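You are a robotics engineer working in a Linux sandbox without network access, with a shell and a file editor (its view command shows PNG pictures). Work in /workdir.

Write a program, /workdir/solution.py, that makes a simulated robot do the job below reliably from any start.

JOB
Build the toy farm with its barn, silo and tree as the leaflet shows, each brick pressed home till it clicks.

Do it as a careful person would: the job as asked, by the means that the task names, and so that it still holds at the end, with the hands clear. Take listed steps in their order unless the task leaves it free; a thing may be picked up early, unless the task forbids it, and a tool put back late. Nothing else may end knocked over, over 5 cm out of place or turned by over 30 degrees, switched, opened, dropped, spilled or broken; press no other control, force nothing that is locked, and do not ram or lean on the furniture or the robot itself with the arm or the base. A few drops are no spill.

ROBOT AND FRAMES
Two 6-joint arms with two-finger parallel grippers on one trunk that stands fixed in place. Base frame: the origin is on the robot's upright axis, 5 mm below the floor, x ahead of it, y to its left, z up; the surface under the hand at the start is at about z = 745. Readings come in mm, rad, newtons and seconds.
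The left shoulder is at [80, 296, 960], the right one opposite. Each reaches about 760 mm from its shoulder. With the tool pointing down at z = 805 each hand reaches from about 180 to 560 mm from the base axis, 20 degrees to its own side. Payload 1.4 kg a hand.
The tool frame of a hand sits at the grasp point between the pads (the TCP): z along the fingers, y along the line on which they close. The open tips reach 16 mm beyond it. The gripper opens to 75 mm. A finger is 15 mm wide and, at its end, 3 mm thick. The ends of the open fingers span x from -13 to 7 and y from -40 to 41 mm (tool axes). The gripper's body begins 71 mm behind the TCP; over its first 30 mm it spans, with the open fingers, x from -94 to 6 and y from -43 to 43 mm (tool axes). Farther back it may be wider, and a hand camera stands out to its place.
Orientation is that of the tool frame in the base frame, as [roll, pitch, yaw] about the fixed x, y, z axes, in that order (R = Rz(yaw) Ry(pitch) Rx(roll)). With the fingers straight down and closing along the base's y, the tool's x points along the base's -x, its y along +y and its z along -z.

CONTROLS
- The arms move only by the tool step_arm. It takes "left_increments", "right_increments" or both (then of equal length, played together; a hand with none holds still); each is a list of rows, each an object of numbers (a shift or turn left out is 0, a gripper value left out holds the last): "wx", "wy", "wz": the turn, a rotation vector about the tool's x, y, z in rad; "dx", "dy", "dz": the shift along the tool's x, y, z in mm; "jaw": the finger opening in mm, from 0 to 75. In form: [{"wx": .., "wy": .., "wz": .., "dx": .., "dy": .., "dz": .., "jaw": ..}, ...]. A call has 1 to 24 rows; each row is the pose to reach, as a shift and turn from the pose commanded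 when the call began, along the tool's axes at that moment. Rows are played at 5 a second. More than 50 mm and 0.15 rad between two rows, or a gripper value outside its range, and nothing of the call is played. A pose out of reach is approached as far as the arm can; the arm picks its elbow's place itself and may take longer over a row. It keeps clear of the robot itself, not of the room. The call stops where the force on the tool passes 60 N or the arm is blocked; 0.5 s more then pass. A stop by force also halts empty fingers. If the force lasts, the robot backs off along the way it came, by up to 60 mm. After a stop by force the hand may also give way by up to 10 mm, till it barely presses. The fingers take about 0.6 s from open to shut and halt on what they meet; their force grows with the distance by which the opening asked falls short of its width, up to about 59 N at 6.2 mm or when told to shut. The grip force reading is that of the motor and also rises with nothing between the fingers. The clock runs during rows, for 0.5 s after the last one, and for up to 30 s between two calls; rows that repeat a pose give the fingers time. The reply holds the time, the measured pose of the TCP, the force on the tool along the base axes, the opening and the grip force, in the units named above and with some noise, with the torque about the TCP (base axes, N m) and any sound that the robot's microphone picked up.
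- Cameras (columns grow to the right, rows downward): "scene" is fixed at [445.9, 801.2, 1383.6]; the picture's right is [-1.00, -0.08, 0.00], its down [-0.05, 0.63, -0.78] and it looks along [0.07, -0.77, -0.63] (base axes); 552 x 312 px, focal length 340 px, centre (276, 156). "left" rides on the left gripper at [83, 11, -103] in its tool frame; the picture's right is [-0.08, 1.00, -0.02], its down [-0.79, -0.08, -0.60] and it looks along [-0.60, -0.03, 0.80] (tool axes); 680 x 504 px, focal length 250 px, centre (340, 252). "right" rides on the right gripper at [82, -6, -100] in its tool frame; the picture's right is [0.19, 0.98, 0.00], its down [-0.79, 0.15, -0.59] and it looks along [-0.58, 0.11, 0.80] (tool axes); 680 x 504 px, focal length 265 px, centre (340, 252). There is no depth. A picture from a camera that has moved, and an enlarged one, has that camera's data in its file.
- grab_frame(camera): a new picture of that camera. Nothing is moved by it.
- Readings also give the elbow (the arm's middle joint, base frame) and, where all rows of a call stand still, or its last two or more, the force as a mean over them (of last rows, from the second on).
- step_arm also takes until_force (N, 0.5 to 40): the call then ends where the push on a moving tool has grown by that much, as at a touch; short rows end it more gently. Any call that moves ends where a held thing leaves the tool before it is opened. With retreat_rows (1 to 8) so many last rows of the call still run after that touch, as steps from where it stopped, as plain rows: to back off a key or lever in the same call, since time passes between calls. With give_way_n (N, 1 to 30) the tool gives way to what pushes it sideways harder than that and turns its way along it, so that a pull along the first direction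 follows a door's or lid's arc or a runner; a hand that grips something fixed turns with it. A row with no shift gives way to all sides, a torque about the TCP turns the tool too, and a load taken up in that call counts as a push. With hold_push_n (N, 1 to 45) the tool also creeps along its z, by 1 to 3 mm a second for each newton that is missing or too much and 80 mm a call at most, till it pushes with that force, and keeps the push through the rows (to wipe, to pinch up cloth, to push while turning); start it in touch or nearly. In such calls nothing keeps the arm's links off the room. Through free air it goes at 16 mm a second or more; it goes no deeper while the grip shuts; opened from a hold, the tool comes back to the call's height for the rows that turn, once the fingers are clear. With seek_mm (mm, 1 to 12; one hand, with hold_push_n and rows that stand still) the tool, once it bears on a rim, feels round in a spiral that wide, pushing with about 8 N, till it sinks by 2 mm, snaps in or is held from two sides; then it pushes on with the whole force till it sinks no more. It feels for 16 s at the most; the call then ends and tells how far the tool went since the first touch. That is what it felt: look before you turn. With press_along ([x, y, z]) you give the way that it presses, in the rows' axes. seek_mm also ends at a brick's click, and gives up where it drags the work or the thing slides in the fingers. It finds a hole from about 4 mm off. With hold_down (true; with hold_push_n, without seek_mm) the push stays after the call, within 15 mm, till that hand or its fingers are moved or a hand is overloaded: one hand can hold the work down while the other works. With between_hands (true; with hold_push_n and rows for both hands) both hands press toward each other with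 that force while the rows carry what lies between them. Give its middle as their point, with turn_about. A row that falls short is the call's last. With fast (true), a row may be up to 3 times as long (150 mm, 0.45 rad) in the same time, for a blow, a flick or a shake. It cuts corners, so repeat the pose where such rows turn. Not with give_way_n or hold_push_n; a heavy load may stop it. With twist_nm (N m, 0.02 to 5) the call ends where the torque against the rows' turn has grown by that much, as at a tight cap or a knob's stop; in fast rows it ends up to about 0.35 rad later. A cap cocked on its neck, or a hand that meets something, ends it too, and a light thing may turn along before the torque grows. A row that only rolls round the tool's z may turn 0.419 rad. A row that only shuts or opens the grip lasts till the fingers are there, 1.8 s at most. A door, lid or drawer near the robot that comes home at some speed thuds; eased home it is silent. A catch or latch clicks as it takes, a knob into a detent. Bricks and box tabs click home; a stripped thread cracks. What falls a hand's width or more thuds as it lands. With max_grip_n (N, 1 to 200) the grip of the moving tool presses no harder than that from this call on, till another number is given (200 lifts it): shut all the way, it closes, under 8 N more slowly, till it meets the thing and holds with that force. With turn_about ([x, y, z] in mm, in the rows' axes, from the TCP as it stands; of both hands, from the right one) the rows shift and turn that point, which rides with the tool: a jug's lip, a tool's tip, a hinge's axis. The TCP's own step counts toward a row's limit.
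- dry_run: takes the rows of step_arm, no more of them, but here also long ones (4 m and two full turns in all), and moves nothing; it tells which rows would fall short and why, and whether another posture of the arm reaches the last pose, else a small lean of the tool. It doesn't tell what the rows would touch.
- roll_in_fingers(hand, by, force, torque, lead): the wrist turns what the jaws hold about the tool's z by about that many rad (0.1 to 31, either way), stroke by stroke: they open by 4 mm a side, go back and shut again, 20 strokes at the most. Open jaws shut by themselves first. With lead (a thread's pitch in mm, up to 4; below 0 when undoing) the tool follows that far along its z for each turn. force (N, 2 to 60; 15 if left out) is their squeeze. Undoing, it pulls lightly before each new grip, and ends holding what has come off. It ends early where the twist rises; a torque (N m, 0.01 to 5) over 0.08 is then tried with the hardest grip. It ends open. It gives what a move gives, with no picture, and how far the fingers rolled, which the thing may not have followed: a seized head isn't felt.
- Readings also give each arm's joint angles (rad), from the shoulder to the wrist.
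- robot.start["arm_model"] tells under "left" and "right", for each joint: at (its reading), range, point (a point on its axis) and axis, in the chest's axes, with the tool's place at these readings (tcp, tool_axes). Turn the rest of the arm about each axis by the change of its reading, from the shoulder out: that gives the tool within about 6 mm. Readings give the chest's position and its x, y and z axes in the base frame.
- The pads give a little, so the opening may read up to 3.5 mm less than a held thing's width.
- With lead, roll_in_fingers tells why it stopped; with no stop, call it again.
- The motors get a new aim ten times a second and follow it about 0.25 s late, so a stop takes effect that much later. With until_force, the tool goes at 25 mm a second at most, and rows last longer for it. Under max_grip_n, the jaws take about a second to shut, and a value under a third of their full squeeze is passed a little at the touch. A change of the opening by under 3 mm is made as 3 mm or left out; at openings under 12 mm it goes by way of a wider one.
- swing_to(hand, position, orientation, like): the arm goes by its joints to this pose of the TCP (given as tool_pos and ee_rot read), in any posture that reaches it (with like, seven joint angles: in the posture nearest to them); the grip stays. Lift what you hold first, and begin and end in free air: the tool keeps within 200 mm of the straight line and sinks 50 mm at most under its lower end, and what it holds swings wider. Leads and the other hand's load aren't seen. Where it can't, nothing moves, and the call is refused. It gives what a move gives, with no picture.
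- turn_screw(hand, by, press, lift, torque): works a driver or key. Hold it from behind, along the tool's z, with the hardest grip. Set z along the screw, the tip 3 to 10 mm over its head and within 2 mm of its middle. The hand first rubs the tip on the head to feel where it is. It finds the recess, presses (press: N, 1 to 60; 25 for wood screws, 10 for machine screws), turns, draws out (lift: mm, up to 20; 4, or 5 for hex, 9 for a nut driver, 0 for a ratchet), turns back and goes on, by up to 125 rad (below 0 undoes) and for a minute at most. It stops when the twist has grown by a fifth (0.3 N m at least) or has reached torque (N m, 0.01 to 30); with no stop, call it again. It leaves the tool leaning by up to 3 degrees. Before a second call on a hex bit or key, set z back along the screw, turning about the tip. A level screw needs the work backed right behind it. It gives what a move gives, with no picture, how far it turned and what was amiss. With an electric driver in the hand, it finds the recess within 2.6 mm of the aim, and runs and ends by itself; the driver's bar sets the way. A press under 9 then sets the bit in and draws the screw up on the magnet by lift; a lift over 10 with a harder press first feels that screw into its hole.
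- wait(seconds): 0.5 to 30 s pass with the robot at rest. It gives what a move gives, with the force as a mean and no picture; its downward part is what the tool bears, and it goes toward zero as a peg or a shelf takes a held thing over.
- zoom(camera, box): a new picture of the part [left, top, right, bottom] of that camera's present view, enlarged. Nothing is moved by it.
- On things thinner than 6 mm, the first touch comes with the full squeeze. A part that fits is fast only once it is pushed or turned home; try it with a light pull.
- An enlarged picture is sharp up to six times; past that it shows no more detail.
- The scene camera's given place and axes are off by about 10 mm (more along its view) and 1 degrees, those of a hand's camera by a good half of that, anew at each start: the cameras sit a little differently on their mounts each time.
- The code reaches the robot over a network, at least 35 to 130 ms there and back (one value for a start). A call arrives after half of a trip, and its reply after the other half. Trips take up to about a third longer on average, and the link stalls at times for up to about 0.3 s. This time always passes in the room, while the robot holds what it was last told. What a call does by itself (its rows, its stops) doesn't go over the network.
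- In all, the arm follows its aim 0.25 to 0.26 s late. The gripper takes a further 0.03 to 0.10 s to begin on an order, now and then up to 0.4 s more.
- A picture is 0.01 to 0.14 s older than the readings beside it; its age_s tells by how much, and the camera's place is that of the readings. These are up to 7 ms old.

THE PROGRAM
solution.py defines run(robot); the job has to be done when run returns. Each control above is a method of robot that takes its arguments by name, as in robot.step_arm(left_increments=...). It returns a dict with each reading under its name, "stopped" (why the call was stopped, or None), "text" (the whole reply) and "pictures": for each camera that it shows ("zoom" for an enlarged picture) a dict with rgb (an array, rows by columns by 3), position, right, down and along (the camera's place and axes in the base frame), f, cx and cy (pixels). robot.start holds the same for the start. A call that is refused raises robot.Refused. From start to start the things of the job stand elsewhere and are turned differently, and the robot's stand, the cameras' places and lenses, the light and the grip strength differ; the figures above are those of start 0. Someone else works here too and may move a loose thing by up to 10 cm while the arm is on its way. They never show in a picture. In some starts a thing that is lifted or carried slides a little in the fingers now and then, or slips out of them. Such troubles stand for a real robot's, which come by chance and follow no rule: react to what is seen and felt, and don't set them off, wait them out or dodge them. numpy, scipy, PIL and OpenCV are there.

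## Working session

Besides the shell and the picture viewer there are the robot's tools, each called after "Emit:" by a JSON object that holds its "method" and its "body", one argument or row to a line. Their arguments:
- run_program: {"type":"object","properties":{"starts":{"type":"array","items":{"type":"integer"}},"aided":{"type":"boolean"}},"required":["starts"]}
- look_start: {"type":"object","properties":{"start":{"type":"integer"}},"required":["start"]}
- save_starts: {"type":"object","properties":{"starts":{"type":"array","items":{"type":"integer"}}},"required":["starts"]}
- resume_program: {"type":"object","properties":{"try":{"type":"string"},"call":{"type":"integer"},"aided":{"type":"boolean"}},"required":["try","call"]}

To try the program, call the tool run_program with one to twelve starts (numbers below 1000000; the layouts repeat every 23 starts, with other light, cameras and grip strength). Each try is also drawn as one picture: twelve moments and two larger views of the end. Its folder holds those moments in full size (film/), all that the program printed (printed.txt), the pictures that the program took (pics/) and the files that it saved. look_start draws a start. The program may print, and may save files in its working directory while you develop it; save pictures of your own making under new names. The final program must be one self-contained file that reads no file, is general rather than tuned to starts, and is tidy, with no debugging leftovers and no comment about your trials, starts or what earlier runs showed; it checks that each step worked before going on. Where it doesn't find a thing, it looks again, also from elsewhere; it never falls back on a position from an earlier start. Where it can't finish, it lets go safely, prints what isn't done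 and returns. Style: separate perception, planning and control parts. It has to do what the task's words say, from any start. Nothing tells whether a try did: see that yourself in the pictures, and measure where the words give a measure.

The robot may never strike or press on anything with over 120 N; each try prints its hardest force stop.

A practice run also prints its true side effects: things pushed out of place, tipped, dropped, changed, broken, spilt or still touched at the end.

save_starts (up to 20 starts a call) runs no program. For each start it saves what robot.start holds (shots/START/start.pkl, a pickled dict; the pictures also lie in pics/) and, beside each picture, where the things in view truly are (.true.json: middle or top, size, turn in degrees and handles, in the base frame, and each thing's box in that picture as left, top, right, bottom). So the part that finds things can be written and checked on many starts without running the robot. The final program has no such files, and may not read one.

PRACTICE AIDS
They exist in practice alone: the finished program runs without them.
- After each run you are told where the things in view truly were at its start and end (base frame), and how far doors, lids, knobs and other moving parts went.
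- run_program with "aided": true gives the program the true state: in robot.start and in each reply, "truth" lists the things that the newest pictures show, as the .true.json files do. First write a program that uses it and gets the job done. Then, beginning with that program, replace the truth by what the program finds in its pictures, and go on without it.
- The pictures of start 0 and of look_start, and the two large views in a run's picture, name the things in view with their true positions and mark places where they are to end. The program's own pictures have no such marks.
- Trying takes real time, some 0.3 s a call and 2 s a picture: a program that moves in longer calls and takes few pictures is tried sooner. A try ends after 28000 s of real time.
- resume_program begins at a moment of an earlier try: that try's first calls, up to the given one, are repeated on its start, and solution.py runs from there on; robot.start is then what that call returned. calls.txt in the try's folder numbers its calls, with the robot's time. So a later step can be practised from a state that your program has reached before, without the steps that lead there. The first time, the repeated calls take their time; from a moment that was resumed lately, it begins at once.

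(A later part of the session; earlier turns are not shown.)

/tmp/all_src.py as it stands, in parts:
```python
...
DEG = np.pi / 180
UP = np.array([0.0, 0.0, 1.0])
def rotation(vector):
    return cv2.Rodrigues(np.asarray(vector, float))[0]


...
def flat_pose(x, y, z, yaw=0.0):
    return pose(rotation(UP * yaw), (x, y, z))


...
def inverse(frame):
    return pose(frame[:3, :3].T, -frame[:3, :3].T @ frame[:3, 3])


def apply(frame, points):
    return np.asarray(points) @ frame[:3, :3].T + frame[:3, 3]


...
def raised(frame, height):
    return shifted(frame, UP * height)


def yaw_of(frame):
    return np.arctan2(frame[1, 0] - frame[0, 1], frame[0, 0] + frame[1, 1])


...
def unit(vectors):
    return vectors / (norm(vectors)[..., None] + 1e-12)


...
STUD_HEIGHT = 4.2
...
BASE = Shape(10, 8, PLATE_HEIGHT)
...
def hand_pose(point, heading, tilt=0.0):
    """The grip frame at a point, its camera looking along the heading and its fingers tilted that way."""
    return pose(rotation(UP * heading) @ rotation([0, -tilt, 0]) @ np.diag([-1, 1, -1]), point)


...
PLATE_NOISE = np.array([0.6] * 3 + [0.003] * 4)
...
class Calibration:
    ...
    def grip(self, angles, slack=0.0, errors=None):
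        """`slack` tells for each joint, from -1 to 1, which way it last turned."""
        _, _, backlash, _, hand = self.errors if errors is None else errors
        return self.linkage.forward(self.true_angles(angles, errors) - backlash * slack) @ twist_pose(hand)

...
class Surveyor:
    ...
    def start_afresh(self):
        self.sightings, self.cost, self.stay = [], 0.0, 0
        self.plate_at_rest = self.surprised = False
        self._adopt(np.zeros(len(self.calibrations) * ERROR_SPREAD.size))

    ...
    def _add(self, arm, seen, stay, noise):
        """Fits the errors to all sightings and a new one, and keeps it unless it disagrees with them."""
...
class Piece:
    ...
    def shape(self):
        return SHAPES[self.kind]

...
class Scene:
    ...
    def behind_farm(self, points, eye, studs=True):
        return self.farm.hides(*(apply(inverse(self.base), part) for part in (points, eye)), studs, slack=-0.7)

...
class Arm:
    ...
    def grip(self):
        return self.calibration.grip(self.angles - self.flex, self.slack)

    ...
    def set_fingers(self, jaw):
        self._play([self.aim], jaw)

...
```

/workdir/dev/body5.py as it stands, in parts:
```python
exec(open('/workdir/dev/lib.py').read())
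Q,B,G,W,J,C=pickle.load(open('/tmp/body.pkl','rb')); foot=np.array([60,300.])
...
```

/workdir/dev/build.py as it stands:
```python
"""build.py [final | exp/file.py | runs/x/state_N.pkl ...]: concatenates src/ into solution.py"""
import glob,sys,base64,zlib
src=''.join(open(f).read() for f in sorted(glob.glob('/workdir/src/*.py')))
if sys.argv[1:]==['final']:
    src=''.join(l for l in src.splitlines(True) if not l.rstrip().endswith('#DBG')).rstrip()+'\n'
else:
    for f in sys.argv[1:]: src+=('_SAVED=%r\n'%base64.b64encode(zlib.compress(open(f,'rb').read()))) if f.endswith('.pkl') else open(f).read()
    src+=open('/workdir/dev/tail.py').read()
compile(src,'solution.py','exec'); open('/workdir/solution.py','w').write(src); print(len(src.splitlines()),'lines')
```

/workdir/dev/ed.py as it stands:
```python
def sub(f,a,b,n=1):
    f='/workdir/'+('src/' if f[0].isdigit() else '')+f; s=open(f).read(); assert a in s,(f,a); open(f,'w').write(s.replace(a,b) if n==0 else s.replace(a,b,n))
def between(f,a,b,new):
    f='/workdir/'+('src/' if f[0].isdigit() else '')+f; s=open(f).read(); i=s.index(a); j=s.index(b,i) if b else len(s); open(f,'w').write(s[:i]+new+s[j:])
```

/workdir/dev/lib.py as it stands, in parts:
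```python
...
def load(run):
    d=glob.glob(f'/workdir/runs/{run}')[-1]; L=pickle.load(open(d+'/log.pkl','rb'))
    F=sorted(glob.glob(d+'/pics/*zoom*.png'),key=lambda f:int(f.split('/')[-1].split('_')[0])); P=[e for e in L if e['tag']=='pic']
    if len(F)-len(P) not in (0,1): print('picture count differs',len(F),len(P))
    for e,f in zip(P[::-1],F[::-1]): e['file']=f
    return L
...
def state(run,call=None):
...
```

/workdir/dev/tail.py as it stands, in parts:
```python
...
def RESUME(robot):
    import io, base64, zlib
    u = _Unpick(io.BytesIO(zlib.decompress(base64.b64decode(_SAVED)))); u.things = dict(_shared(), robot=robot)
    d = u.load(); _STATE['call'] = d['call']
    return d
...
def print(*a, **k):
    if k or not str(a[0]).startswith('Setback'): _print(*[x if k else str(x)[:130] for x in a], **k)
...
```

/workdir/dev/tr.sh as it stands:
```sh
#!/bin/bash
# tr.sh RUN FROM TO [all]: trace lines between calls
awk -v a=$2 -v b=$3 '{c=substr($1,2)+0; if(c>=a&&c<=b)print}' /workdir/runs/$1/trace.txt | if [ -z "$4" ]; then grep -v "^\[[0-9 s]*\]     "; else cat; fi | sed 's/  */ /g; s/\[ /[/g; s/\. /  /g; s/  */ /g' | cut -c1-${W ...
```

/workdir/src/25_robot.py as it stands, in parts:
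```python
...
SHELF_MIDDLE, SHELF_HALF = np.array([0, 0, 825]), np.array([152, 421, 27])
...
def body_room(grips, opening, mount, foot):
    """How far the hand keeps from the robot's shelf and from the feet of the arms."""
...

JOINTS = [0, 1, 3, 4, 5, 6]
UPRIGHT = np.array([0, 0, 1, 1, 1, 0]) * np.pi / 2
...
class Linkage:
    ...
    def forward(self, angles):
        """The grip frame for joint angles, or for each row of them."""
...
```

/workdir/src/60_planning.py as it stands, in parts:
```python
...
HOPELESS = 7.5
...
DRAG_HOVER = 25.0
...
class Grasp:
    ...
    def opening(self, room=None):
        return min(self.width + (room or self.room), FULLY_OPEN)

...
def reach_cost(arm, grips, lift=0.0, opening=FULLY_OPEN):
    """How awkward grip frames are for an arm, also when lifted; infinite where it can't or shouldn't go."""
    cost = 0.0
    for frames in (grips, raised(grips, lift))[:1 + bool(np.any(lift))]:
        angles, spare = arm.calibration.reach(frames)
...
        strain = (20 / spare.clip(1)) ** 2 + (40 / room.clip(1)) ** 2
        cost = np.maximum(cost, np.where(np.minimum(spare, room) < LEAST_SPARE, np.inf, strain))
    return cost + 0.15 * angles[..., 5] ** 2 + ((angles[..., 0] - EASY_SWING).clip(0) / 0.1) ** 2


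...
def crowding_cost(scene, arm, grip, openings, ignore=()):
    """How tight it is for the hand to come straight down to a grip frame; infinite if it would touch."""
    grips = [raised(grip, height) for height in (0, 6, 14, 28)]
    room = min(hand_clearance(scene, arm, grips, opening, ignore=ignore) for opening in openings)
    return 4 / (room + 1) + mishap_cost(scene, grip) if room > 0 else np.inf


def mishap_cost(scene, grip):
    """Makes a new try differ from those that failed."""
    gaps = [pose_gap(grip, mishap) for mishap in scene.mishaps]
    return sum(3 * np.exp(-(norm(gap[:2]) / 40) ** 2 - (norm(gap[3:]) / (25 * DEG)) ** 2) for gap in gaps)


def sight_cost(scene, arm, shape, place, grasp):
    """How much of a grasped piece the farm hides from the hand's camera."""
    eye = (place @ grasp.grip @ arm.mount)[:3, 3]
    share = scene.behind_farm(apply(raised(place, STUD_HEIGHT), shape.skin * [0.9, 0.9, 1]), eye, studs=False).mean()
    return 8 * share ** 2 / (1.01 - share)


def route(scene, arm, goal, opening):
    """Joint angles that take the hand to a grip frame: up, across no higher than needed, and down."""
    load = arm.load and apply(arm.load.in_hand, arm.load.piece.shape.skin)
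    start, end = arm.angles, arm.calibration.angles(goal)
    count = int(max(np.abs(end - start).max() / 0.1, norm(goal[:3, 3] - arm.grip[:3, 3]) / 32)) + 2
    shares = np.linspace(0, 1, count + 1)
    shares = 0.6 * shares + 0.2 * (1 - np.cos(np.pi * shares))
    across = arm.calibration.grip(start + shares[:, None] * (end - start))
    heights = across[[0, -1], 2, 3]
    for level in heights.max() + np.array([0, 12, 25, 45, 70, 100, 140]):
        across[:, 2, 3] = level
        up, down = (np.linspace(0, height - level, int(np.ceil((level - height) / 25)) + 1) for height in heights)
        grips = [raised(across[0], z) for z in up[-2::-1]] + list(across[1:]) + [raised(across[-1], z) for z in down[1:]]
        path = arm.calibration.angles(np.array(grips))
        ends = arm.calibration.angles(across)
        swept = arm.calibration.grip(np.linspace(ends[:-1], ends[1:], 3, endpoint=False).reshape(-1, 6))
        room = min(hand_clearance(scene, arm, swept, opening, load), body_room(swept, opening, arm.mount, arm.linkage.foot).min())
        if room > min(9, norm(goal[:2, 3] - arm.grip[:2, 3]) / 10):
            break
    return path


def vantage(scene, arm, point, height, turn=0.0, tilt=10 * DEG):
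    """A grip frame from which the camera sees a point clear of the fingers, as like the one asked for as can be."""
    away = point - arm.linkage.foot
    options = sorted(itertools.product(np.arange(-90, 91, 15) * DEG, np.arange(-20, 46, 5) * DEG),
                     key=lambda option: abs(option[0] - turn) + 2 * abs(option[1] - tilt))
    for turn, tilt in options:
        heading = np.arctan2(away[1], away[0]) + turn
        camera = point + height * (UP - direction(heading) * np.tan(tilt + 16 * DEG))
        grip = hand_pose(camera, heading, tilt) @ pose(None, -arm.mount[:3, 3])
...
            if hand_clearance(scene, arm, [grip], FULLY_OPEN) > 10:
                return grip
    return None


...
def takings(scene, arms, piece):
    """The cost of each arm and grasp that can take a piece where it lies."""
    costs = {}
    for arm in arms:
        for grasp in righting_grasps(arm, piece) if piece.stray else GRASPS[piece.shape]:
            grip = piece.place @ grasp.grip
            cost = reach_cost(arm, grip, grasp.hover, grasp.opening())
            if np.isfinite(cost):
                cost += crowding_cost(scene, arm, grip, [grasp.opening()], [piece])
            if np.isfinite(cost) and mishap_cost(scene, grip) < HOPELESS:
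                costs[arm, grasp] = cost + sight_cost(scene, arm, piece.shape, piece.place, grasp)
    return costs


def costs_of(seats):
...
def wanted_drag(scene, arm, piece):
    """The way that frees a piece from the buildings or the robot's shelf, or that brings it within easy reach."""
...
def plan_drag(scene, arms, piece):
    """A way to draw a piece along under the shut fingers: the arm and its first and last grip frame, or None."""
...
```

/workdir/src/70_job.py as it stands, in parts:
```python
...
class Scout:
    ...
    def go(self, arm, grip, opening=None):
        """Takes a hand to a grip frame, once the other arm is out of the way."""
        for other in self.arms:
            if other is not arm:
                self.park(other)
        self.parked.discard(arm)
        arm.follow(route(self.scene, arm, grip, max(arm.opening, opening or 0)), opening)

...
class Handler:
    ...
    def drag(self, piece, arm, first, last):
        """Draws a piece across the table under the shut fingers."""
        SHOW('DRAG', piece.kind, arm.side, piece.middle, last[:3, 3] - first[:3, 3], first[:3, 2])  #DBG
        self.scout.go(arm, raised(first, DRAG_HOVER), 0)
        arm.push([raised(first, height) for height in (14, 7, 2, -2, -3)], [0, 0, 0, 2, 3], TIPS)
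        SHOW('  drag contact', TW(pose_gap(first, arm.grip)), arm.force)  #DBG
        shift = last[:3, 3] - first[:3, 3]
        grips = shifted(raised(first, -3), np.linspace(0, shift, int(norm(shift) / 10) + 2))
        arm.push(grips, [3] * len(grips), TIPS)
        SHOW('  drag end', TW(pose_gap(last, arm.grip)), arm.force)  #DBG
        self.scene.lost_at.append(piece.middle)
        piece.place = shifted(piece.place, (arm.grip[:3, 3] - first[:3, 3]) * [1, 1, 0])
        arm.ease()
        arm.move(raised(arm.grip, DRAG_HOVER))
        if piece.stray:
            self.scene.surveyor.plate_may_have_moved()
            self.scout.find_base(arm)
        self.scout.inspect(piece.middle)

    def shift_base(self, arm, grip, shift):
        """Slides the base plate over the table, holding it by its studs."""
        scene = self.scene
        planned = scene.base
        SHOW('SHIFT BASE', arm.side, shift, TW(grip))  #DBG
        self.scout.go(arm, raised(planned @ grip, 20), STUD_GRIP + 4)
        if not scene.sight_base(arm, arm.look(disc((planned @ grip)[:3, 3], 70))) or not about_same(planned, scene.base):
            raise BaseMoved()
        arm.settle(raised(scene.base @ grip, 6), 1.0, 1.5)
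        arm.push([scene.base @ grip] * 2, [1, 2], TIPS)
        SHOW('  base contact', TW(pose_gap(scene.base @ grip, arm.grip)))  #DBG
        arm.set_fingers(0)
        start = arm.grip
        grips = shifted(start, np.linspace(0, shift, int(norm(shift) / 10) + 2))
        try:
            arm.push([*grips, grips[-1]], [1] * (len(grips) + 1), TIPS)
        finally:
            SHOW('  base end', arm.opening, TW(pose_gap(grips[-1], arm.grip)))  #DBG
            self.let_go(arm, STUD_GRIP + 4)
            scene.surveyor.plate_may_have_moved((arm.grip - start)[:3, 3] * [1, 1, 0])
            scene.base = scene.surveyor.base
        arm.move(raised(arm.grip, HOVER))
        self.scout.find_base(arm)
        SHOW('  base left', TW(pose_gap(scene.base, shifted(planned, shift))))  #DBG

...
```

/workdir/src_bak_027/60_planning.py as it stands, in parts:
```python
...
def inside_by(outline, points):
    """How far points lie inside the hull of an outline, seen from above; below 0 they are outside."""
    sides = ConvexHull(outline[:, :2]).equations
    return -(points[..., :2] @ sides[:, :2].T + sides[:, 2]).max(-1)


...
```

```bash
cd /workdir && cat src/40_calibration.py && python - <<'E'
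import sys; sys.path.insert(0,'/workdir/dev')
from ed import *
sub('60_planning.py','''        room = body_room(frames, opening, arm.mount, arm.linkage.foot)
''','''        room = body_room(np.array([frames, arm.linkage.forward(angles)]), opening, arm.mount, arm.linkage.foot).min(0)
''')
sub('60_planning.py','''            cost = reach_cost(arm, grip, grasp.hover, grasp.opening())
''','''            cost = reach_cost(arm, grip, grasp.hover)
''')
sub('60_planning.py','''                cost += crowding_cost(scene, arm, grip, [grasp.opening()], [piece])
            if np.isfinite(cost) and mishap_cost(scene, grip) < HOPELESS:
                costs[arm, grasp] = cost + sight_cost(scene, arm, piece.shape, piece.place, grasp)
''','''                cost += crowding_cost(scene, arm, grip, [grasp.opening()], [piece])
            if np.isfinite(cost):
                cost += sight_cost(scene, arm, piece.shape, piece.place, grasp)
            if np.isfinite(cost) and mishap_cost(scene, grip) < HOPELESS:
                costs[arm, grasp] = cost
''')
between('60_planning.py','def sight_cost','def route','''def sight_cost(scene, arm, shape, place, grasp):
    """How much of a grasped piece the farm hides from the hand's camera; infinite if the robot's shelf hides it."""
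    eye, points = (place @ grasp.grip @ arm.mount)[:3, 3], apply(raised(place, STUD_HEIGHT), shape.skin * [0.9, 0.9, 1])
    share = scene.behind_farm(points, eye, studs=False).mean()
    return np.inf if behind_shelf(points, eye).any() else 8 * share ** 2 / (1.01 - share)


''')
sub('25_robot.py','''JOINTS = [0, 1, 3''','''def behind_shelf(points, eye):
    shares = (SHELF_MIDDLE[2] + SHELF_HALF[2] - points[..., 2:]) / (eye[2] - points[..., 2:])
    return (np.abs(points + shares.clip(0, 1) * (eye - points))[..., :2] < SHELF_HALF[:2]).all(-1)


JOINTS = [0, 1, 3''')
sub('60_planning.py','if camera[0] > SHELF_HALF[0] and np','if camera[0] > SHELF_HALF[0] and np')
sub('70_job.py','''        self.scout.go(arm, raised(first, DRAG_HOVER), 0)
''','''        arm.set_fingers(0)
        self.scout.go(arm, raised(first, DRAG_HOVER))
''')
E
grep -n "def vantage" -A14 src/60_planning.py | grep SHELF; ls exp; cat exp/res*.py | head -30; ls runs/034_start144 | grep state_7
```

```text
# ======================================================================================
# Perception: where the hands truly are
# ======================================================================================

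# What an arm's readings miss, a row each: the pose of its foot, the zeros of its joints,
# their backlash, their sag, and the pose of the hand. First as expected, then its spread.
USUAL_ERRORS = np.array([[0, 0, 0, 0, -14, 0], [0, 3, -3, 0, 0, 0], [2.1, 0.5, 0, 0, 0.7, 0.5],
                         [0, 6, 5, 8, 11, 0], [0] * 6]) / 1000
ERROR_SPREAD = np.array([[15, 10, 4, 0.006, 0.008, 0], [0.012, 0.009, 0.009, 0.05, 0.05, 0.05], [0.0006] * 6,
                         [0, 0.004, 0.006, 0.006, 0.006, 0], [1, 1, 1.5, 0.007, 0.007, 0.01]])
# The foot's error shows as turns of the joints, which grow no larger than this as the arm stretches.
LARGEST_FOOT_TURN = 0.15
# However the hand is turned, in this posture its TCP lies within a few mm of where it is read.
MID_REACH, MID_REACH_SPREAD = np.array([0, 0.45, 1.65, 1.0, 1.55, 0]), 3.0
USUAL_TABLE = 745.0
# How sure a sighting is of a thing's place, of its lean and of its heading.
PLATE_NOISE = np.array([0.6] * 3 + [0.003] * 4)
PIECE_NOISE = np.array([np.inf, np.inf, 1.5] + [np.inf] * 4)


class Calibration:
    """Turns an arm's joint readings into the true grip frame, and back."""

    def __init__(self, linkage):
        self.linkage, self.errors = linkage, USUAL_ERRORS.copy()

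    def true_angles(self, angles, errors=None):
        """How far the joints are really turned at some readings, apart from backlash."""
        foot, zeros, _, sag, _ = self.errors if errors is None else errors
        turns = np.linalg.inv(self.linkage.levers(angles, self.linkage.foot)) @ foot
        angles = angles + zeros + turns / np.maximum(1, np.abs(turns).max(-1, keepdims=True) / LARGEST_FOOT_TURN)
        return angles + sag * self.linkage.loads(angles)

    def grip(self, angles, slack=0.0, errors=None):
        """`slack` tells for each joint, from -1 to 1, which way it last turned."""
        _, _, backlash, _, hand = self.errors if errors is None else errors
        return self.linkage.forward(self.true_angles(angles, errors) - backlash * slack) @ twist_pose(hand)

    def reach(self, grips):
        """Rough readings for grip frames, and about how many mm of reach each has to spare."""
        true, spare = self.linkage.backward(grips @ inverse(twist_pose(self.errors[4])))
        angles = true - self.errors[1]
        return angles, np.minimum(spare, self.linkage.leeway(angles))

    def angles(self, grips, present=None, slack=None):
        """The readings for grip frames. From present readings, backlash is taken up too."""
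        _, zeros, backlash, _, _ = self.errors
        angles = rough = self.reach(grips)[0]
        for _ in range(8):
            angles = angles + rough + zeros - self.true_angles(angles)
        if present is not None:
            wanted = ((angles - present + backlash * slack) / 0.001).clip(-1, 1) ** 3
            angles = angles + backlash * (slack * (1 - np.abs(wanted)) + wanted)
        return angles

    def levers(self, angles):
        """How the true grip frame moves for each joint: a column of shift and turn per rad, in base axes."""
        here, *moved = self.grip(angles + 1e-5 * np.eye(7, 6, -1))
        return np.array([pose_gap(here, grip) for grip in moved]).T / 1e-5


class Surveyor:
    """Learns the arms' errors from sightings of things that lie level on the table.

    A stay is a time during which the base plate is not moved, so that all its sightings must agree.
    """

    def __init__(self, calibrations):
        self.calibrations, self.base = calibrations, flat_pose(0, 0, USUAL_TABLE, -np.pi / 2)
        self.start_afresh()

    def start_afresh(self):
        self.sightings, self.cost, self.stay = [], 0.0, 0
        self.plate_at_rest = self.surprised = False
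        self._adopt(np.zeros(len(self.calibrations) * ERROR_SPREAD.size))

    def plate_may_have_moved(self, by=0.0):
        self.plate_at_rest, self.base = False, shifted(self.base, by)

    def add_plate(self, arm, seen):
        """Takes in the plate's pose as seen from an arm's grip frame. Tells whether it could be believed."""
        if not (self.plate_at_rest and self._add(arm, seen, self.stay, PLATE_NOISE)):
            self.surprised |= self.plate_at_rest
            if not any(self._add(arm, seen, self.stay + 1, doubt * PLATE_NOISE) for doubt in (1, 3)):
                return False
            self.stay, self.plate_at_rest = self.stay + 1, True
        place = arm.grip @ seen
        self.base = flat_pose(*place[:2, 3], self.base[2, 3], yaw_of(place))
        return True

    def add_piece(self, arm, seen):
        self._add(arm, seen, 0, PIECE_NOISE)

    @staticmethod
    def _errors(deviations):
        return USUAL_ERRORS + ERROR_SPREAD * deviations.reshape(-1, *ERROR_SPREAD.shape)

    def _adopt(self, deviations):
        self.deviations = deviations
        for calibration, errors in zip(self.calibrations, self._errors(deviations)):
            calibration.errors = errors

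    def _add(self, arm, seen, stay, noise):
        """Fits the errors to all sightings and a new one, and keeps it unless it disagrees with them."""
        sightings = self.sightings + [(arm.calibration, arm.angles - arm.flex, arm.slack, seen, stay, noise)]
        owners, angles, slacks, seens, stays, noises = map(np.array, zip(*sightings))
        together = stays[:, None] == stays

        def compare(deviations):
            places, oddities = seens.copy(), [deviations]
            for calibration, errors in zip(self.calibrations, self._errors(deviations)):
                own = owners == calibration
                grips = calibration.grip(np.vstack([MID_REACH, angles[own]]), np.vstack([np.zeros(6), slacks[own]]), errors)
                places[own] = grips[1:] @ seens[own]
                oddities.append(((grips[0] - calibration.linkage.forward(MID_REACH)) @ TO_TOOL)[:3, 3] / MID_REACH_SPREAD)
            found = np.c_[places[:, :3, 3], places[:, :2, 2], places[:, :2, 0]]
            agreed = together @ found / together.sum(1)[:, None]
            agreed[:, 2:5] = np.average(found[:, 2], weights=noises[:, 2] ** -2), 0, 0
            return np.concatenate([*(found - agreed) / noises, *oddities]), agreed[0, 2]

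        fit = least_squares(lambda deviations: compare(deviations)[0], self.deviations, method="lm", ftol=1e-3)
        if stay: SHOW('  sighting', 2 * (fit.cost - self.cost), stay)  #DBG
        if fit.cost > self.cost + 15:
            return False
        self.sightings, self.cost = sightings, fit.cost
        self.base = raised(self.base, compare(fit.x)[1] - self.base[2, 3])
        self._adopt(fit.x)
        return True


194-        if camera[0] > SHELF_HALF[0] and np.isfinite(reach_cost(arm, grip)):
base.py
body.py
body2.py
drop.py
e1.py
e2.py
e3.py
e4.py
e5.py
e6.py
inc.py
kin.py
n.py
peck.py
slip.py
tips.py
state_718.pkl
state_739.pkl
state_741.pkl
state_747.pkl
state_75.pkl
state_751.pkl
state_759.pkl
state_765.pkl
state_771.pkl
state_777.pkl
state_783.pkl
state_789.pkl
state_795.pklcat: 'exp/res*.py': No such file or directory
```

```bash
cd /workdir && grep -E "DRAG|drag" runs/034_start139/trace.txt | cut -c1-170 | tail -24; for r in 140 145 146 147; do grep -E "gone|approach False|SETBACK|new grey slope|new red" runs/034_start$r/trace.txt | awk -F'[][ ]' '$2>120' | cut -c1-160; echo; done
```

```text
[422 551s] DRAG red brick left [671.8 123.9 753.3] [-101.8  105.7    0. ] [ 0.6 -0.2 -0.8]
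[424 558s]   drag contact [-4.3  0.7 -4.1 -0.   0.7  0.1] [-1.3  1.1  4.6]
[425 562s]   drag end [-1.2 -3.5 -3.3 -0.2  0.7 -0.3] [ 3.6 -1.8  1.4]
[552 730s] DRAG grey slope left [767.8 222.4 751.5] [-198.8   21.8    0. ] [ 0.8 -0.1 -0.6]
[554 738s]   drag contact [-1.   1.7 -0.3 -0.2  0.2  0.2] [-10.5   2.6   7.4]
[555 743s]   drag end [-11.3   1.4 -19.5  -0.1   3.5  -0. ] [ 2.9  0.2 -0.3]
[563 755s] DRAG grey slope left [766.1 223.1 751.2] [-198.8   21.7    0. ] [ 0.8 -0.1 -0.6]
[565 762s]   drag contact [-0.7  2.3  0.7 -0.4 -0.2  0.2] [0.7 0.3 4.4]
[566 767s]   drag end [-11.5   1.5 -19.5  -0.    3.7  -0. ] [ 2.3  0.6 -1.4]
[574 779s] DRAG grey slope left [765.2 222.3 752.4] [-198.8   21.9    0. ] [ 0.8 -0.1 -0.6]
[576 786s]   drag contact [-0.9  2.9 -0.7 -0.3  0.1  0.4] [-0.3  1.   4.4]
[577 791s]   drag end [-11.1   1.8 -20.6  -0.1   3.6   0.1] [ 3.   0.1 -1. ]
[585 804s] DRAG grey slope left [761.9 222.4 753.1] [-198.8   22.     0. ] [ 0.8 -0.1 -0.6]
[587 811s]   drag contact [-1.9  1.7 -1.6 -0.3  0.7  0.2] [-4.   0.9  4.4]
[588 816s]   drag end [-13.1   3.2 -21.2  -0.1   4.4  -0. ] [ 3.2  0.  -1.8]
[596 829s] DRAG grey slope left [748.9 223.3 751.7] [-198.8   22.2    0. ] [ 0.7 -0.1 -0.7]
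[598 836s]   drag contact [-0.7  1.1 -0.8 -0.3  0.   0.2] [-8.1  1.1  6.1]
[599 841s]   drag end [-12.3   2.5 -20.   -0.1   3.7   0.1] [ 2.6  0.2 -1.9]
[607 853s] DRAG grey slope left [736.8 228.4 751.7] [-189.7   20.1    0. ] [ 0.7 -0.1 -0.7]
[609 860s]   drag contact [-1.2  2.4 -0.6 -0.3  0.5  0.3] [-1.6 -0.2  5.1]
[610 865s]   drag end [-12.1   1.4 -20.1  -0.2   4.   -0.1] [ 1.8  0.8 -1.8]
[619 883s] DRAG grey slope left [717.5 219.6 759.3] [-171.3   21.     0. ] [ 0.6 -0.1 -0.8]
[622 892s]   drag contact [ 0.5  0.  -1.2  0.1  0.   0.3] [ 2.4 -0.4  3.4]
[623 897s]   drag end [ 2.  -1.   0.3 -0.7 -0.7 -0.3] [ 4.1 -0.5  0. ]
[325 428s]   new grey slope [397.9  73.2 738.6] -125.67 0.88 1.03 []
[325 428s]   gone grey slope [454.4  64.2 737.8] 0.03 0.15
[325 428s]   approach False [0. 0. 0.] 0.0
[325 428s] SETBACK the grey slope is not where it was
[329 432s]   new grey slope [376.   76.7 738.3] -125.1 0.94 1.01 []
[329 432s]   gone grey slope [397.9  73.2 738.6] 0.39 0.66
[329 432s]   approach False [0. 0. 0.] 0.0
[329 432s] SETBACK the grey slope is not where it was
[512 670s]   new grey slope [587.8 291.4 737.4] 50.27 0.84 0.95 []
[512 670s]   gone grey slope [543.4 281.1 737.5] 0.02 0.23

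[409 507s]   new grey slope [ 472.9 -197.8  753.4] -10.21 0.93 1.1 []
[409 507s]   gone grey slope [ 515.3 -192.3  754.7] 0.11 0.13
[409 507s]   approach False [0. 0. 0.] 0.0
[409 507s] SETBACK the grey slope is not where it was
[413 511s] SETBACK the grey slope is not where it was

[173 222s]   new red brick [ 320.  -328.   747.6] 71.92 0.98 1.03 []
[173 222s]   gone red brick [ 323.8 -277.6  747.1] 0.16 0.01
[173 222s]   approach False [0. 0. 0.] 0.0
[173 222s] SETBACK the red brick is not where it was
[177 229s]   gone red brick [ 320.  -328.   747.6] 0.25 0.04
[177 229s]   approach False [0. 0. 0.] 0.0
[177 229s] SETBACK the red brick is not where it was
[181 234s]   new red brick [ 316.3 -366.5  747.9] 71.17 0.93 0.86 []

[540 669s]   approach False [0. 0. 0.] 0.0
[540 669s] SETBACK the grey slope is not where it was
[579 734s]   new grey slope [414.8 443.4 753.7] -119.75 0.8 0.97 []
```

```bash
cd /workdir && python - <<'E'
import sys; sys.path.insert(0,'/workdir/dev')
from ed import *
between('60_planning.py','def plan_drag','    ignore = [piece, BASE]','''def plan_drag(scene, arms, piece):
    """A way to draw a piece along under the shut fingers without tipping it: the arm and its first and last grip frame, or None."""
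    plans, outline = [], apply(piece.place, piece.shape.outline)
    for arm in arms:
        way = wanted_drag(scene, arm, piece)
        tip = outline[outline[:, 2] > outline[:, 2].max() - 2].mean(0) - 4 * unit(way)
        pulls = []
        for swerve, share in itertools.product(np.arange(-60, 61, 15) * DEG, (1, 0.7, 0.4)):
            shift = rotation(UP * swerve) @ way * share
            tipping = -inside_by(outline, tip + 0.9 * np.ptp(outline[:, 2]) * unit(shift))
            pulls.append((3 * abs(swerve) + 8 * (1 - share) + 0.7 * max(tipping, 0), shift))
        for tilt, roll in itertools.product(np.arange(5, 66, 5) * DEG, np.array([-130, -100, -70, 0, 70, 100, 130]) * DEG):
            first = hand_pose(tip + 2 * UP, np.arctan2(-way[1], -way[0]), tilt) @ flat_pose(0, 0, 0, roll)
            cost = reach_cost(arm, first, DRAG_HOVER, 0) + 3 * abs(tilt - 20 * DEG) + 8 * np.cos(roll) ** 4
            if np.isfinite(cost):
                plans += [(cost + 3 * mishap_cost(scene, first) + extra, arm, first, shift) for extra, shift in pulls]
''')
E
cat > exp/resume.py <<'E'
def run(robot):
    builder = RESUME(robot)['builder']
    for a in builder.arms: a.goal = a.angles
    for stage in (builder.build, builder.finish):
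        try: stage()
        except Defeat as defeat: print(f"Giving up: {defeat}.")
    print([str(s) for s in builder.scene.to_build])
E
python dev/build.py runs/034_start144/state_739.pkl exp/resume.py
```

```text
2790 lines
```

Emit:
{"method": "resume_program", "body": {
  "try": "034_start144",
  "call": 739
}}

```text
start 144: the program ran to its end; ended at 992 s after 57 calls; force stops 0; side effects: none; picture: runs/035_start144/film.png
truly, at the start (base frame, mm): beige base plate middle [427.0, 116.0, 750.0], turned -79.0 degrees; red two-by-three brick middle [477.0, 573.0, 757.0], turned -70.0 degrees; red two-by-three brick middle [320.0, 599.0, 757.0], turned -60.0 degrees; yellow two-by-two brick middle [296.0, 123.0, 757.0], turned -20.0 degrees; red two-by-three brick middle [600.0, 46.0, 757.0], turned 113.0 degrees; red two-by-three brick middle [482.0, -180.0, 757.0], turned 5.0 degrees; white three-by-six building plate middle [440.0, 330.0, 750.0], turned 49.0 degrees; red two-by-three brick middle [476.0, -267.0, 757.0], turned -22.0 degrees; grey two-by-three sloped brick middle [388.0, -196.0, 757.0], turned -105.0 degrees; grey two-by-three sloped brick middle [331.0, 293.0, 757.0], turned 23.0 degrees; grey two-by-three sloped brick middle [560.0, -233.0, 757.0], turned 130.0 degrees; grey two-by-three sloped brick middle [413.0, -99.0, 757.0], turned 67.0 degrees; white two-by-three building tile middle [332.0, 496.0, 748.0], turned -49.0 degrees; blue round brick middle [407.0, 425.0, 757.0], turned -105.0 degrees; white round brick middle [515.0, 395.0, 757.0], turned 13.0 degrees; blue round brick middle [296.0, -27.0, 757.0], turned 76.0 degrees
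truly, at the end (base frame, mm): beige base plate middle [425.0, 116.0, 750.0], turned -80.0 degrees; red two-by-three brick middle [448.0, 120.0, 763.0], turned -170.0 degrees; red two-by-three brick middle [437.0, 183.0, 763.0], turned -170.0 degrees; yellow two-by-two brick middle [450.0, 153.0, 763.0], turned 10.0 degrees; red two-by-three brick middle [443.0, 152.0, 808.0], turned 10.0 degrees; red two-by-three brick middle [448.0, 120.0, 782.0], turned -170.0 degrees; white three-by-six building plate middle [443.0, 152.0, 795.0], turned -80.0 degrees; red two-by-three brick middle [437.0, 183.0, 782.0], turned -170.0 degrees; grey two-by-three sloped brick middle [440.0, 168.0, 827.0], turned 100.0 degrees; grey two-by-three sloped brick middle [448.0, 120.0, 808.0], turned -80.0 degrees; grey two-by-three sloped brick middle [445.0, 136.0, 827.0], turned -80.0 degrees; grey two-by-three sloped brick middle [437.0, 183.0, 808.0], turned 100.0 degrees; white two-by-three building tile middle [443.0, 152.0, 838.0], turned 10.0 degrees; blue round brick middle [467.0, 59.0, 802.0], turned -170.0 degrees; white round brick middle [467.0, 59.0, 821.0], turned 10.0 degrees; blue round brick middle [468.0, 59.0, 763.0], turned 100.0 degrees
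[]
```

```bash
cd /workdir && W=200 dev/tr.sh 035_start144 739 790 | head -50; cat dev/sum.py
```

```text
[742 928s] DRAG green brick left [192.7 368.5 753.6] [80 0 0.] [-0.5 -0 -0.9]
[745 934s] drag contact [2.7 -0.1 -3 -0.1 -0.4 -0.3] [-2.1 -1.2 4.4]
[746 936s] drag end [-0.8 0.4 -2.8 0.3 0.2 -0.1] [-3.4 0.4 2.7]
[750 942s] PICK green brick left [269.9 371.6 753.3] tilt 8.0 width 31.5
[752 946s] close look 0.94 0.89 [0 0 -0 0 -0 0.] z -0.55
[752 946s] approach True [0 -0.2 -0.3] 0.09
[755 948s] close look 0.91 0.61 [0.2 0 0.4 0 -0 -0 ] z -0.1
[758 952s] gripped 30.6 [0.9 1.2 0.7 -0.2 0.2 0.4]
[759 953s] PLACE green brick of step 10 left [0 0 0.]
[761 957s] in hand 0.76 0.66 [-0.2 -0 -0.9 -0 -0 0 ]
[761 957s] sighting 0.08 20
[761 957s] hover [0.4 4.6 23.3 0.5 -0.6 0.6]
[763 958s] in hand 0.87 0.64 [0.2 0.1 -0.3 -0 -0 0 ]
[763 958s] aligned [0.18, 1.13, 9.41, -0.01, 0.05, 0.14]
[766 960s] in hand 0.86 0.64 [-0 -0 0 0 -0 0.]
[766 960s] aligned [1.44, 1.69, 9.41, 0.06, -0.22, 0.1]
[768 962s] in hand 0.9 0.63 [0 0 -0 -0 -0 0.]
[768 962s] touch green brick [0.52, 0.74, 4.69, -0.43, 0.25, 0.04] [-3.3 1.7 9.4]
[768 962s] missed
[775 967s] in hand 0.89 0.64 [-0 0 0.1 0 -0 -0 ]
[775 967s] aligned [-0.37, -0.2, 6.3, -0.21, -0.05, 0.03]
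[778 969s] in hand 0.87 0.63 [0 0 -0.1 -0 -0 0 ]
[778 969s] aligned [0.36, 0.51, 6.28, -0.03, -0.19, 0.04]
[780 971s] in hand 0.88 0.65 [-0.1 -0 0.1 0 -0 -0 ]
[780 971s] touch green brick [-0.04, -0.23, 3.16, -0.42, 0.21, 0.09] [-1.4 0.6 7.7]
[781 972s] TEXT step_arm ['heard: click']
[782 972s] in hand 0.79 0.68 [0.4 0 -0.5 -0 0 0 ]
[782 972s] press 12 [-0.09, -0.76, 0.83, -0.09, -0.04, 0.07] [0.7 -1.2 11.9]
[783 974s] released [-1.1 1.5 -1.1 0.3 0.2 0 ] 39.5
[784 976s] TIP PRESS green brick of step 10 left [48 -48 68.2] 180.0 open 0
[786 977s] last built 0.79 0.99 [-0.11, -0.48, 0.52, -0.52, 0.21, 0.05]
"""sum.py GLOB: one short line of events per run"""
import sys,glob,re
for d in sorted(glob.glob('/workdir/runs/'+sys.argv[1])):
    out=[];cur='';n=0
    for l in open(d+'/trace.txt'):
        m=re.match(r'\[(\d+) (\d+)s\]\s+(.*)',l)
        if not m: continue
        c,t=m[1],m[3]
        if t.startswith('PLACE'): out.append(' ')
        elif t.startswith('missed'): out.append('x')
        elif t.startswith('TEXT') and 'pop' in t: out.append(f'<POP{c}>')
        elif t.startswith('press '): out.append(t.split()[1])
        elif t.startswith('pressed so far'): out.append('.')
        elif t.startswith('TIP PRESS'): out.append('t' if t.endswith(' 0') else f'T{c}:'); k=len(out)-1
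        elif t.startswith('tip press'): out[k]=out[k] if out[k]=='t' and int(t.split()[2])<30 else out[k].split(':')[0]+':'+t.split()[2]
        elif t.startswith('DRAG'): out.append('d')
        elif t.startswith('PUT'): out.append('p')
        elif t.startswith('SHIFT'): out.append('S')
        elif t.startswith('slid'): out.append(f'<slid {c}>')
        elif t.startswith(('SETBACK','DROPPED','CALIBRATE','SURPLUS','Traceback','RIGHT','FALLEN','CHECK')): out.append(f'<{c} {t.replace("SETBACK the ","")[:60]}>')
    print(d.split('/')[-1],m[2]+'s',''.join(out)[:int(sys.argv[2]) if sys.argv[2:] else 700])
```

```bash
cd /workdir && for r in 137 138 139 140 141 142 143 144 145 146 147 148; do echo $r $(grep -o "click" runs/034_start$r/trace.txt | wc -l) $(grep -o "pop" runs/034_start$r/trace.txt | wc -l) $(grep -o thud runs/034_start$r/trace.txt | wc -l); done; for r in 138 139 140; do grep -E "sighting|CALIB|weak" runs/034_start$r/trace.txt | head -42 | sed 's/ [0-9]*s\]//; s/  */ /g; s/sighting//' | tr '\n' ' ' | cut -c1-900; echo; done; grep -E "PLACE|touch|TEXT|missed|last built" runs/034_start147/trace.txt | cut -c1-130 | sed -n 8,70p
```

```text
137 20 0 0
138 20 0 0
139 20 0 0
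140 20 0 0
141 21 1 0
142 21 1 0
143 20 0 0
144 19 0 0
145 20 0 0
146 20 0 0
147 20 0 0
148 21 1 0
[12 base refit weak None [12  1.9 1 [14  1.44 1 [16  0.95 1 [18  0.8 1 [20  0.81 1 [23  0.93 1 [25  32.06 1 [25  25.78 2 [27  2.38 2 [29  21.39 2 [31  29.26 2 [34  2.65 2 [34 CALIBRATE AGAIN [36  1.84 1 [38  1.78 1 [40  1.29 1 [42  0.6 1 [44  1.06 1 [47  0.73 1 [49  44.97 1 [49  39.15 2 [49  11.46 2 [51  7.02 2 [53  6.6 2 [55  17.83 2 [58  2.91 2 [58 CALIBRATE AGAIN [60  1.79 1 [62  1.77 1 [64  0.61 1 [66  0.35 1 [68  0.59 1 [71  0.72 1 [73  16.79 1 [75  0.73 1 [77  4.98 1 [79  25.72 1 [82  9.05 1 [150  0.94 1 [181  0.85 2 [214  0.19 3 

[12 base refit weak None [12  0.14 1 [14  0.25 1 [16 base refit weak (np.float32(0.25437889), np.float32(0.7899046), 1.0) [16  125293.92 1 [16  0.19 2 [18  1.98 2 [20  0.97 2 [23  1.5 2 [25  1.27 2 [27  4.02 2 [29  2.91 2 [31  0.66 2 [34  2.11 2 [34 CALIBRATE AGAIN [36  0.11 1 [38  1.5 1 [40  0.43 1 [42  1.65 1 [44  0.74 1 [47  1.53 1 [49  0.31 1 [51  1.02 1 [53  0.5 1 [55  0.93 1 [58  5.8 1 [114  2.62 1 [127  0.39 2 [137  2.27 2 [186  0.18 3 [241  0.22 4 [273  0.12 5 [316  1.68 6 [357  5.21 7 [390  0.64 8 [440  11.24 9 [476  0.22 10 [534  0.33 11 [627  0.22 12 [672  2.69 12 [704  1.08 13 [752  0.87 14 

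[12 base refit weak None [12  0.33 1 [14  1.59 1 [16  1.11 1 [18  0.84 1 [20  1.12 1 [23  2.37 1 [25  40.22 1 [25  1.11 2 [27  25.1 2 [29  17.07 2 [31  1.26 2 [34  8.44 2 [34 CALIBRATE AGAIN [36  0.33 1 [38  1.88 1 [40  0.99 1 [42  0.59 1 [44  0.71 1 [47  2.46 1 [49  21.05 1 [51  3.73 1 [53  4.86 1 [55  1.8 1 [58  1.17 1 [114  0.91 1 [160  0.04 2 [202  0.73 3 [249  1.45 4 [281  0.43 5 [304  0.66 6 [342  0.42 7 [392  1.25 8 [424  0.21 9 [485  1.15 10 [523  1.25 11 [566  1.25 12 [610  0.73 13 [634  1.83 14 [692  2.93 15 [715  1.86 16 [742  1.29 17 

[183 246s]   touch yellow brick [0.0, 0.33, 0.01, 0.61, 0.42, -0.07] [ 0.9 -0.4  7.2]
[184 248s]   TEXT step_arm ['heard: click']
[189 255s]   last built 0.87 0.95 [0.04, -0.02, -0.08, -0.0, -0.0, 0.18]
[205 275s] PLACE red brick of step 2 left [1. 0. 0.]
[217 288s]   TEXT step_arm ['heard: click']
[218 288s]   touch red brick [-0.38, 0.08, -0.02, -0.1, 0.29, -0.2] [-0.6  0.2  7.4]
[229 301s] PLACE red brick of step 3 left [0. 0. 0.]
[240 310s]   touch red brick [-0.06, 0.25, 2.75, -0.14, -0.22, -0.06] [ 0.  -0.1  7.2]
[241 311s]   TEXT step_arm ['heard: click']
[252 325s] PLACE red brick of step 3 left [0. 0. 0.]
[268 342s]   touch red brick [-0.17, 0.46, 0.69, 0.53, 0.36, -0.07] [-2.6  1.4  6. ]
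[269 343s]   TEXT step_arm ['heard: click']
[281 358s] PLACE white plate of step 4 left [0. 0. 0.]
[291 367s]   touch white plate [-0.18, -0.07, 3.33, 0.37, -0.03, -0.1] [-0.4  0.3  8.9]
[293 370s]   TEXT step_arm ['heard: click']
[319 415s] PLACE grey slope of step 5 left [0. 0. 0.]
[337 432s]   touch grey slope [0.16, 0.02, 2.62, -0.05, 0.68, 0.21] [-0.3 -0.3  8.3]
[338 433s]   TEXT step_arm ['heard: click']
[349 447s] PLACE red brick of step 5 left [1. 0. 0.]
[368 465s]   touch red brick [0.05, -1.42, 4.07, 0.28, -0.32, 0.22] [ 0.7 -0.8 10.7]
[368 465s]   missed
[381 474s]   touch red brick [-0.31, -0.39, 4.07, 0.09, -0.14, 0.0] [-4.3  1.8  9.3]
[381 474s]   missed
[399 488s]   TEXT step_arm ['heard: click']
[400 488s]   touch red brick [0.48, 0.04, -0.13, 0.31, -0.12, 0.07] [-1.2  0.8  9.4]
[425 531s] PLACE grey slope of step 5 left [1. 0. 0.]
[448 549s]   touch grey slope [0.01, 0.63, 4.57, 0.29, 0.05, 0.27] [-0.4 -1.7 10.6]
[448 549s]   missed
[462 560s]   touch grey slope [-0.48, 0.88, 4.52, 0.19, 0.1, 0.16] [-1.4 -0.5 10.2]
[462 560s]   missed
[470 565s]   touch grey slope [0.83, -0.35, 4.37, -0.33, 0.0, 0.08] [-0.8 -1.1 10.2]
[470 565s]   missed
[476 570s]   TEXT step_arm ['heard: click']
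[477 570s]   touch grey slope [-0.09, -0.12, 0.18, -0.81, -0.17, 0.08] [-1.7 -0.5  9.3]
[498 612s] PLACE grey slope of step 6 left [0. 0. 0.]
[516 628s]   touch grey slope [-0.43, 0.06, 3.06, 0.18, 0.12, -0.09] [-2.9  0.4  7.9]
[517 629s]   TEXT step_arm ['heard: click']
[586 743s] PLACE grey slope of step 6 left [1. 0. 0.]
[597 753s]   touch grey slope [-0.14, 0.12, 0.59, -0.32, 0.33, 0.14] [-0.1 -0.1  7.2]
[598 754s]   TEXT step_arm ['heard: click']
[610 768s] PLACE white tile of step 7 left [0. 0. 0.]
[619 776s]   touch white tile [0.09, 0.59, 2.94, -0.02, 0.32, 0.07] [1.2 0.2 8.2]
[620 778s]   TEXT step_arm ['heard: click']
[625 783s]   last built 0.99 0.99 [-0.05, -0.43, 0.9, -0.09, -0.28, 0.05]
[642 806s] PLACE blue round of step 8 left [0. 0. 0.]
[660 822s]   TEXT step_arm ['heard: click']
[661 822s]   touch blue round [0.84, 0.15, -0.54, -0.5, 0.29, 0.29] [-1.1  0.9  6.8]
[672 842s] PLACE white round of step 8 left [0. 0. 0.]
[689 858s]   touch white round [0.03, 0.04, -0.1, -0.77, -0.05, 0.05] [ 0.2 -1.8  6.3]
[690 860s]   TEXT step_arm ['heard: click']
[700 875s] PLACE blue round of step 9 left [0. 0. 0.]
[716 887s]   touch blue round [0.55, -1.32, -1.32, 0.85, 0.07, 0.23] [-1.7  0.8  8.4]
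[717 888s]   TEXT step_arm ['heard: click']
[729 910s] PLACE white round of step 9 right [0. 0. 0.]
[746 925s]   TEXT step_arm ['heard: click']
[747 925s]   touch white round [0.03, 0.03, 0.09, -0.02, 0.3, 0.35] [ 0.9  1.7 11.4]
[758 945s] PLACE grey round of step 9 left [0. 0. 0.]
[767 955s]   TEXT step_arm ['heard: click']
[768 955s]   touch white round [0.98, -0.93, -1.38, 0.28, 0.43, 0.4] [-4.8  1.8  8.5]
[772 962s]   last built 0.83 0.98 [0.04, 0.14, -0.1, 0.34, -0.24, 0.24]
[803 1004s] PLACE brown round of step 10 left [0. 0. 0.]
[814 1014s]   TEXT step_arm ['heard: click']
[815 1014s]   touch brown round [0.18, 0.37, -0.26, -0.26, 0.29, 0.12] [-0.7  0.3  6. ]
```

```bash
cd /workdir/dev && cat > c1.py <<'E'
from lib import *
from types import SimpleNamespace as NS
run=sys.argv[1]; L=load(run); b=state(run,10**5); arms={a.side:a for a in b.arms}
sv=b.scene.surveyor; sv.start_afresh(); S=[]
last=None; end=int(sys.argv[2])
for e in L:
    if e['tag']=='pic': last=e
    if e['tag']=='base' and e['call']<=end:
        seen=inverse(last['grip'])@e['place']; S.append((arms[last['side']].calibration,last['q'],last['slack'],seen,1,PLATE_NOISE,e['call'],last['side'],e['outline'],e['studs']))
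sv.sightings=[s[:6] for s in S[:-1]]; sv.cost=1e9
s=S[-1]; sv._add(NS(calibration=s[0],angles=s[1],flex=0,slack=s[2]),s[3],1,PLATE_NOISE)
print('cost',2*sv.cost); print(sv.deviations.reshape(2,5,6).transpose(1,0,2).reshape(5,12).round(1))
P=np.array([s[0].grip(s[1],s[2])@s[3] for s in S]); m=P.mean(0)
for s,p in zip(S,P): print(s[6],s[7],(p[:3,3]-m[:3,3]).round(1),(np.r_[p[:2,2],yaw_of(p)-yaw_of(m)]/DEG).round(2),s[1],round(float(s[8]),2),round(float(s[9]),2))
E
python c1.py 034_start138 58;  python c1.py 034_start140 34
```

```text
cost 220.35535438017428
[[-0.4  0.6  0.9  1.4  0.3  0.  -0.8  0.3 -0.1 -0.5  0.1  0. ]
 [-0.1  1.3  1.2 -0.6 -0.2  0.6  0.2 -0.1 -0.1 -1.1  0.3  0.2]
 [-1.5 -2.1 -0.4  1.   1.1 -0.1 -0.4  0.2 -0.1  0.   0.2 -0.2]
 [ 0.  -1.  -0.8 -2.   2.6  0.   0.  -0.   0.1  0.1  0.2  0. ]
 [-1.6 -1.5 -0.8  1.  -0.8  0.5 -0.2  0.2 -0.  -0.2 -0.8 -0. ]]
12 right [ 0.2 -0.1  0.2] [-0.03  0.02  0.01] [0.64 0.85 0.8  1.3  1.56 0.  ] 0.98 1.08
14 right [-0.5 -0.  -0.3] [0.08 0.   0.09] [0.46 1.11 0.76 1.33 1.55 0.9 ] 0.98 1.07
16 right [-0.  -0.1  0.1] [ 0.1  -0.09 -0.11] [ 0.57  0.18  2.01  0.47  1.54 -0.04] 0.75 1.04
18 right [-0.4  0.3 -0.3] [0.02 0.05 0.16] [ 0.62  0.86  1.12  1.12  1.41 -1.02] 0.97 1.03
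20 right [0.  0.  0.2] [ 0.01 -0.09 -0.01] [ 0.59  1.15  0.67  1.3   1.54 -0.03] 0.98 1.07
23 left [-0.3  0.7 -1. ] [ 0.12 -0.06  0.12] [0.76 0.92 0.65 1.39 1.56 0.02] 0.97 1.07
25 left [ 0.2 -0.9  3.2] [-0.15  0.15  0.08] [ 0.78  1.1   0.64  1.32  1.42 -1.02] 0.98 1.06
27 left [ 0.4 -0.3  0.5] [0.03 0.09 0.07] [ 0.76  0.36  1.77  0.51  1.58 -0.  ] 0.82 1.04
29 left [ 0.1  0.3 -1.4] [-0.1  -0.02 -0.15] [0.81 1.   0.75 1.26 1.87 1.07] 0.93 1.06
31 left [-1.5  0.9 -1.7] [ 0.17 -0.15  0.06] [ 0.76  0.98  0.87  1.04  1.58 -0.01] 0.97 1.06
34 right [ 0.2 -0.5 -0.4] [-0.01  0.14 -0.1 ] [ 0.58  0.85  1.09  1.08  1.54 -0.03] 0.97 1.08
36 right [-0.  -0.1 -0. ] [-0.06 -0.03 -0.06] [ 0.6   0.62  1.21  1.13  1.56 -0.  ] 0.93 1.07
38 right [0.3 0.4 0.2] [-0.01 -0.11  0.05] [0.46 1.09 0.76 1.34 1.56 0.9 ] 0.98 1.08
40 right [-0.4  0.7  0.1] [ 0.06 -0.08  0.11] [ 0.57  0.18  2.02  0.48  1.54 -0.03] 0.75 1.04
42 right [ 0.2 -0.3 -0.3] [ 0.07 -0.05 -0.02] [ 0.62  0.86  1.11  1.13  1.41 -1.02] 0.97 1.04
44 right [ 0.2 -0.3  0.2] [-0.07  0.07 -0.02] [ 0.58  1.14  0.68  1.29  1.54 -0.03] 0.98 1.07
47 left [-0.9 -0.5 -1.6] [ 0.08 -0.12 -0.12] [0.76 0.92 0.64 1.39 1.57 0.02] 0.97 1.08
49 left [ 1.4 -0.9  3.9] [-0.19  0.3   0.14] [ 0.78  1.1   0.66  1.31  1.43 -1.02] 0.98 1.06
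51 left [-0.1 -0.6  0.5] [ 0.09  0.12 -0.06] [ 0.76  0.36  1.76  0.51  1.59 -0.  ] 0.84 1.04
53 left [ 1.7  0.4 -0.4] [-0.26  0.03 -0.11] [0.81 0.99 0.78 1.23 1.87 1.07] 0.93 1.06
55 left [-1.2  0.9 -2.1] [ 0.13 -0.17 -0.05] [ 0.76  1.    0.84  1.05  1.58 -0.01] 0.97 1.06
58 right [0.3 0.  0.5] [-0.11  0.15 -0.07] [ 0.58  0.87  1.08  1.07  1.54 -0.03] 0.97 1.07
cost 66.9160622990329
[[-0.1  1.2  0.5 -0.   0.3  0.   0.4  0.5  0.1  0.3  0.2  0. ]
 [ 1.2 -0.4  1.1 -1.2 -0.5  0.3 -0.2 -0.1  0.3  0.3  0.5  0.9]
 [-1.4 -0.1 -0.1  0.2 -0.1 -1.6 -0.4 -0.   0.2  0.1 -0.6  0. ]
 [ 0.  -0.4  0.7 -0.  -0.1  0.   0.  -0.2  0.3  0.1 -0.1  0. ]
 [-1.5 -0.1  0.3 -0.6 -0.2 -0.   0.4 -0.1  0.  -0.3 -0.3  0.2]]
12 right [-0.1 -0.1  0.2] [-0.   -0.03  0.05] [0.65 0.81 0.87 1.28 1.56 0.01] 0.98 1.1
14 right [ 0.1 -0.2 -0.2] [ 0.07 -0.01 -0.04] [0.48 0.8  1.33 0.99 1.55 0.92] 0.98 1.08
16 right [-0.1  0.   0.1] [-0.    0.01  0.13] [ 0.62 -0.05  2.3   0.34  1.56 -0.02] 0.89 1.04
18 right [ 0.1 -0.  -0.2] [-0.01  0.03 -0.09] [ 0.64  0.62  1.56  0.85  1.4  -1.05] 0.99 1.08
20 right [-0.3  0.4  0.1] [-0.01 -0.01  0.02] [ 0.62  0.95  1.1   1.07  1.54 -0.04] 0.99 1.09
23 left [-0.8 -0.3  0.3] [-0.11  0.07 -0.44] [0.83 0.83 0.89 1.25 1.56 0.01] 0.96 1.01
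25 left [0.3 0.3 0.1] [0.09 0.04 0.65] [ 0.9   1.23  0.42  1.47  1.52 -0.98] 0.98 1.06
27 left [ 0.3  0.1 -0.1] [ 0.07  0.04 -0.09] [ 0.8   0.32  1.87  0.47  1.59 -0.01] 0.89 0.98
29 left [-0.3 -0.4 -0.1] [-0.06 -0.12 -0.34] [0.78 1.13 0.63 1.32 1.72 0.99] 0.97 1.04
31 left [ 0.6  0.3 -0. ] [-0.04 -0.15  0.2 ] [0.82 1.19 0.56 1.27 1.59 0.  ] 0.98 1.03
34 right [ 0.3 -0.3 -0.1] [-0.06  0.01 -0.04] [ 0.61  0.61  1.54  0.79  1.54 -0.04] 0.98 1.07
```

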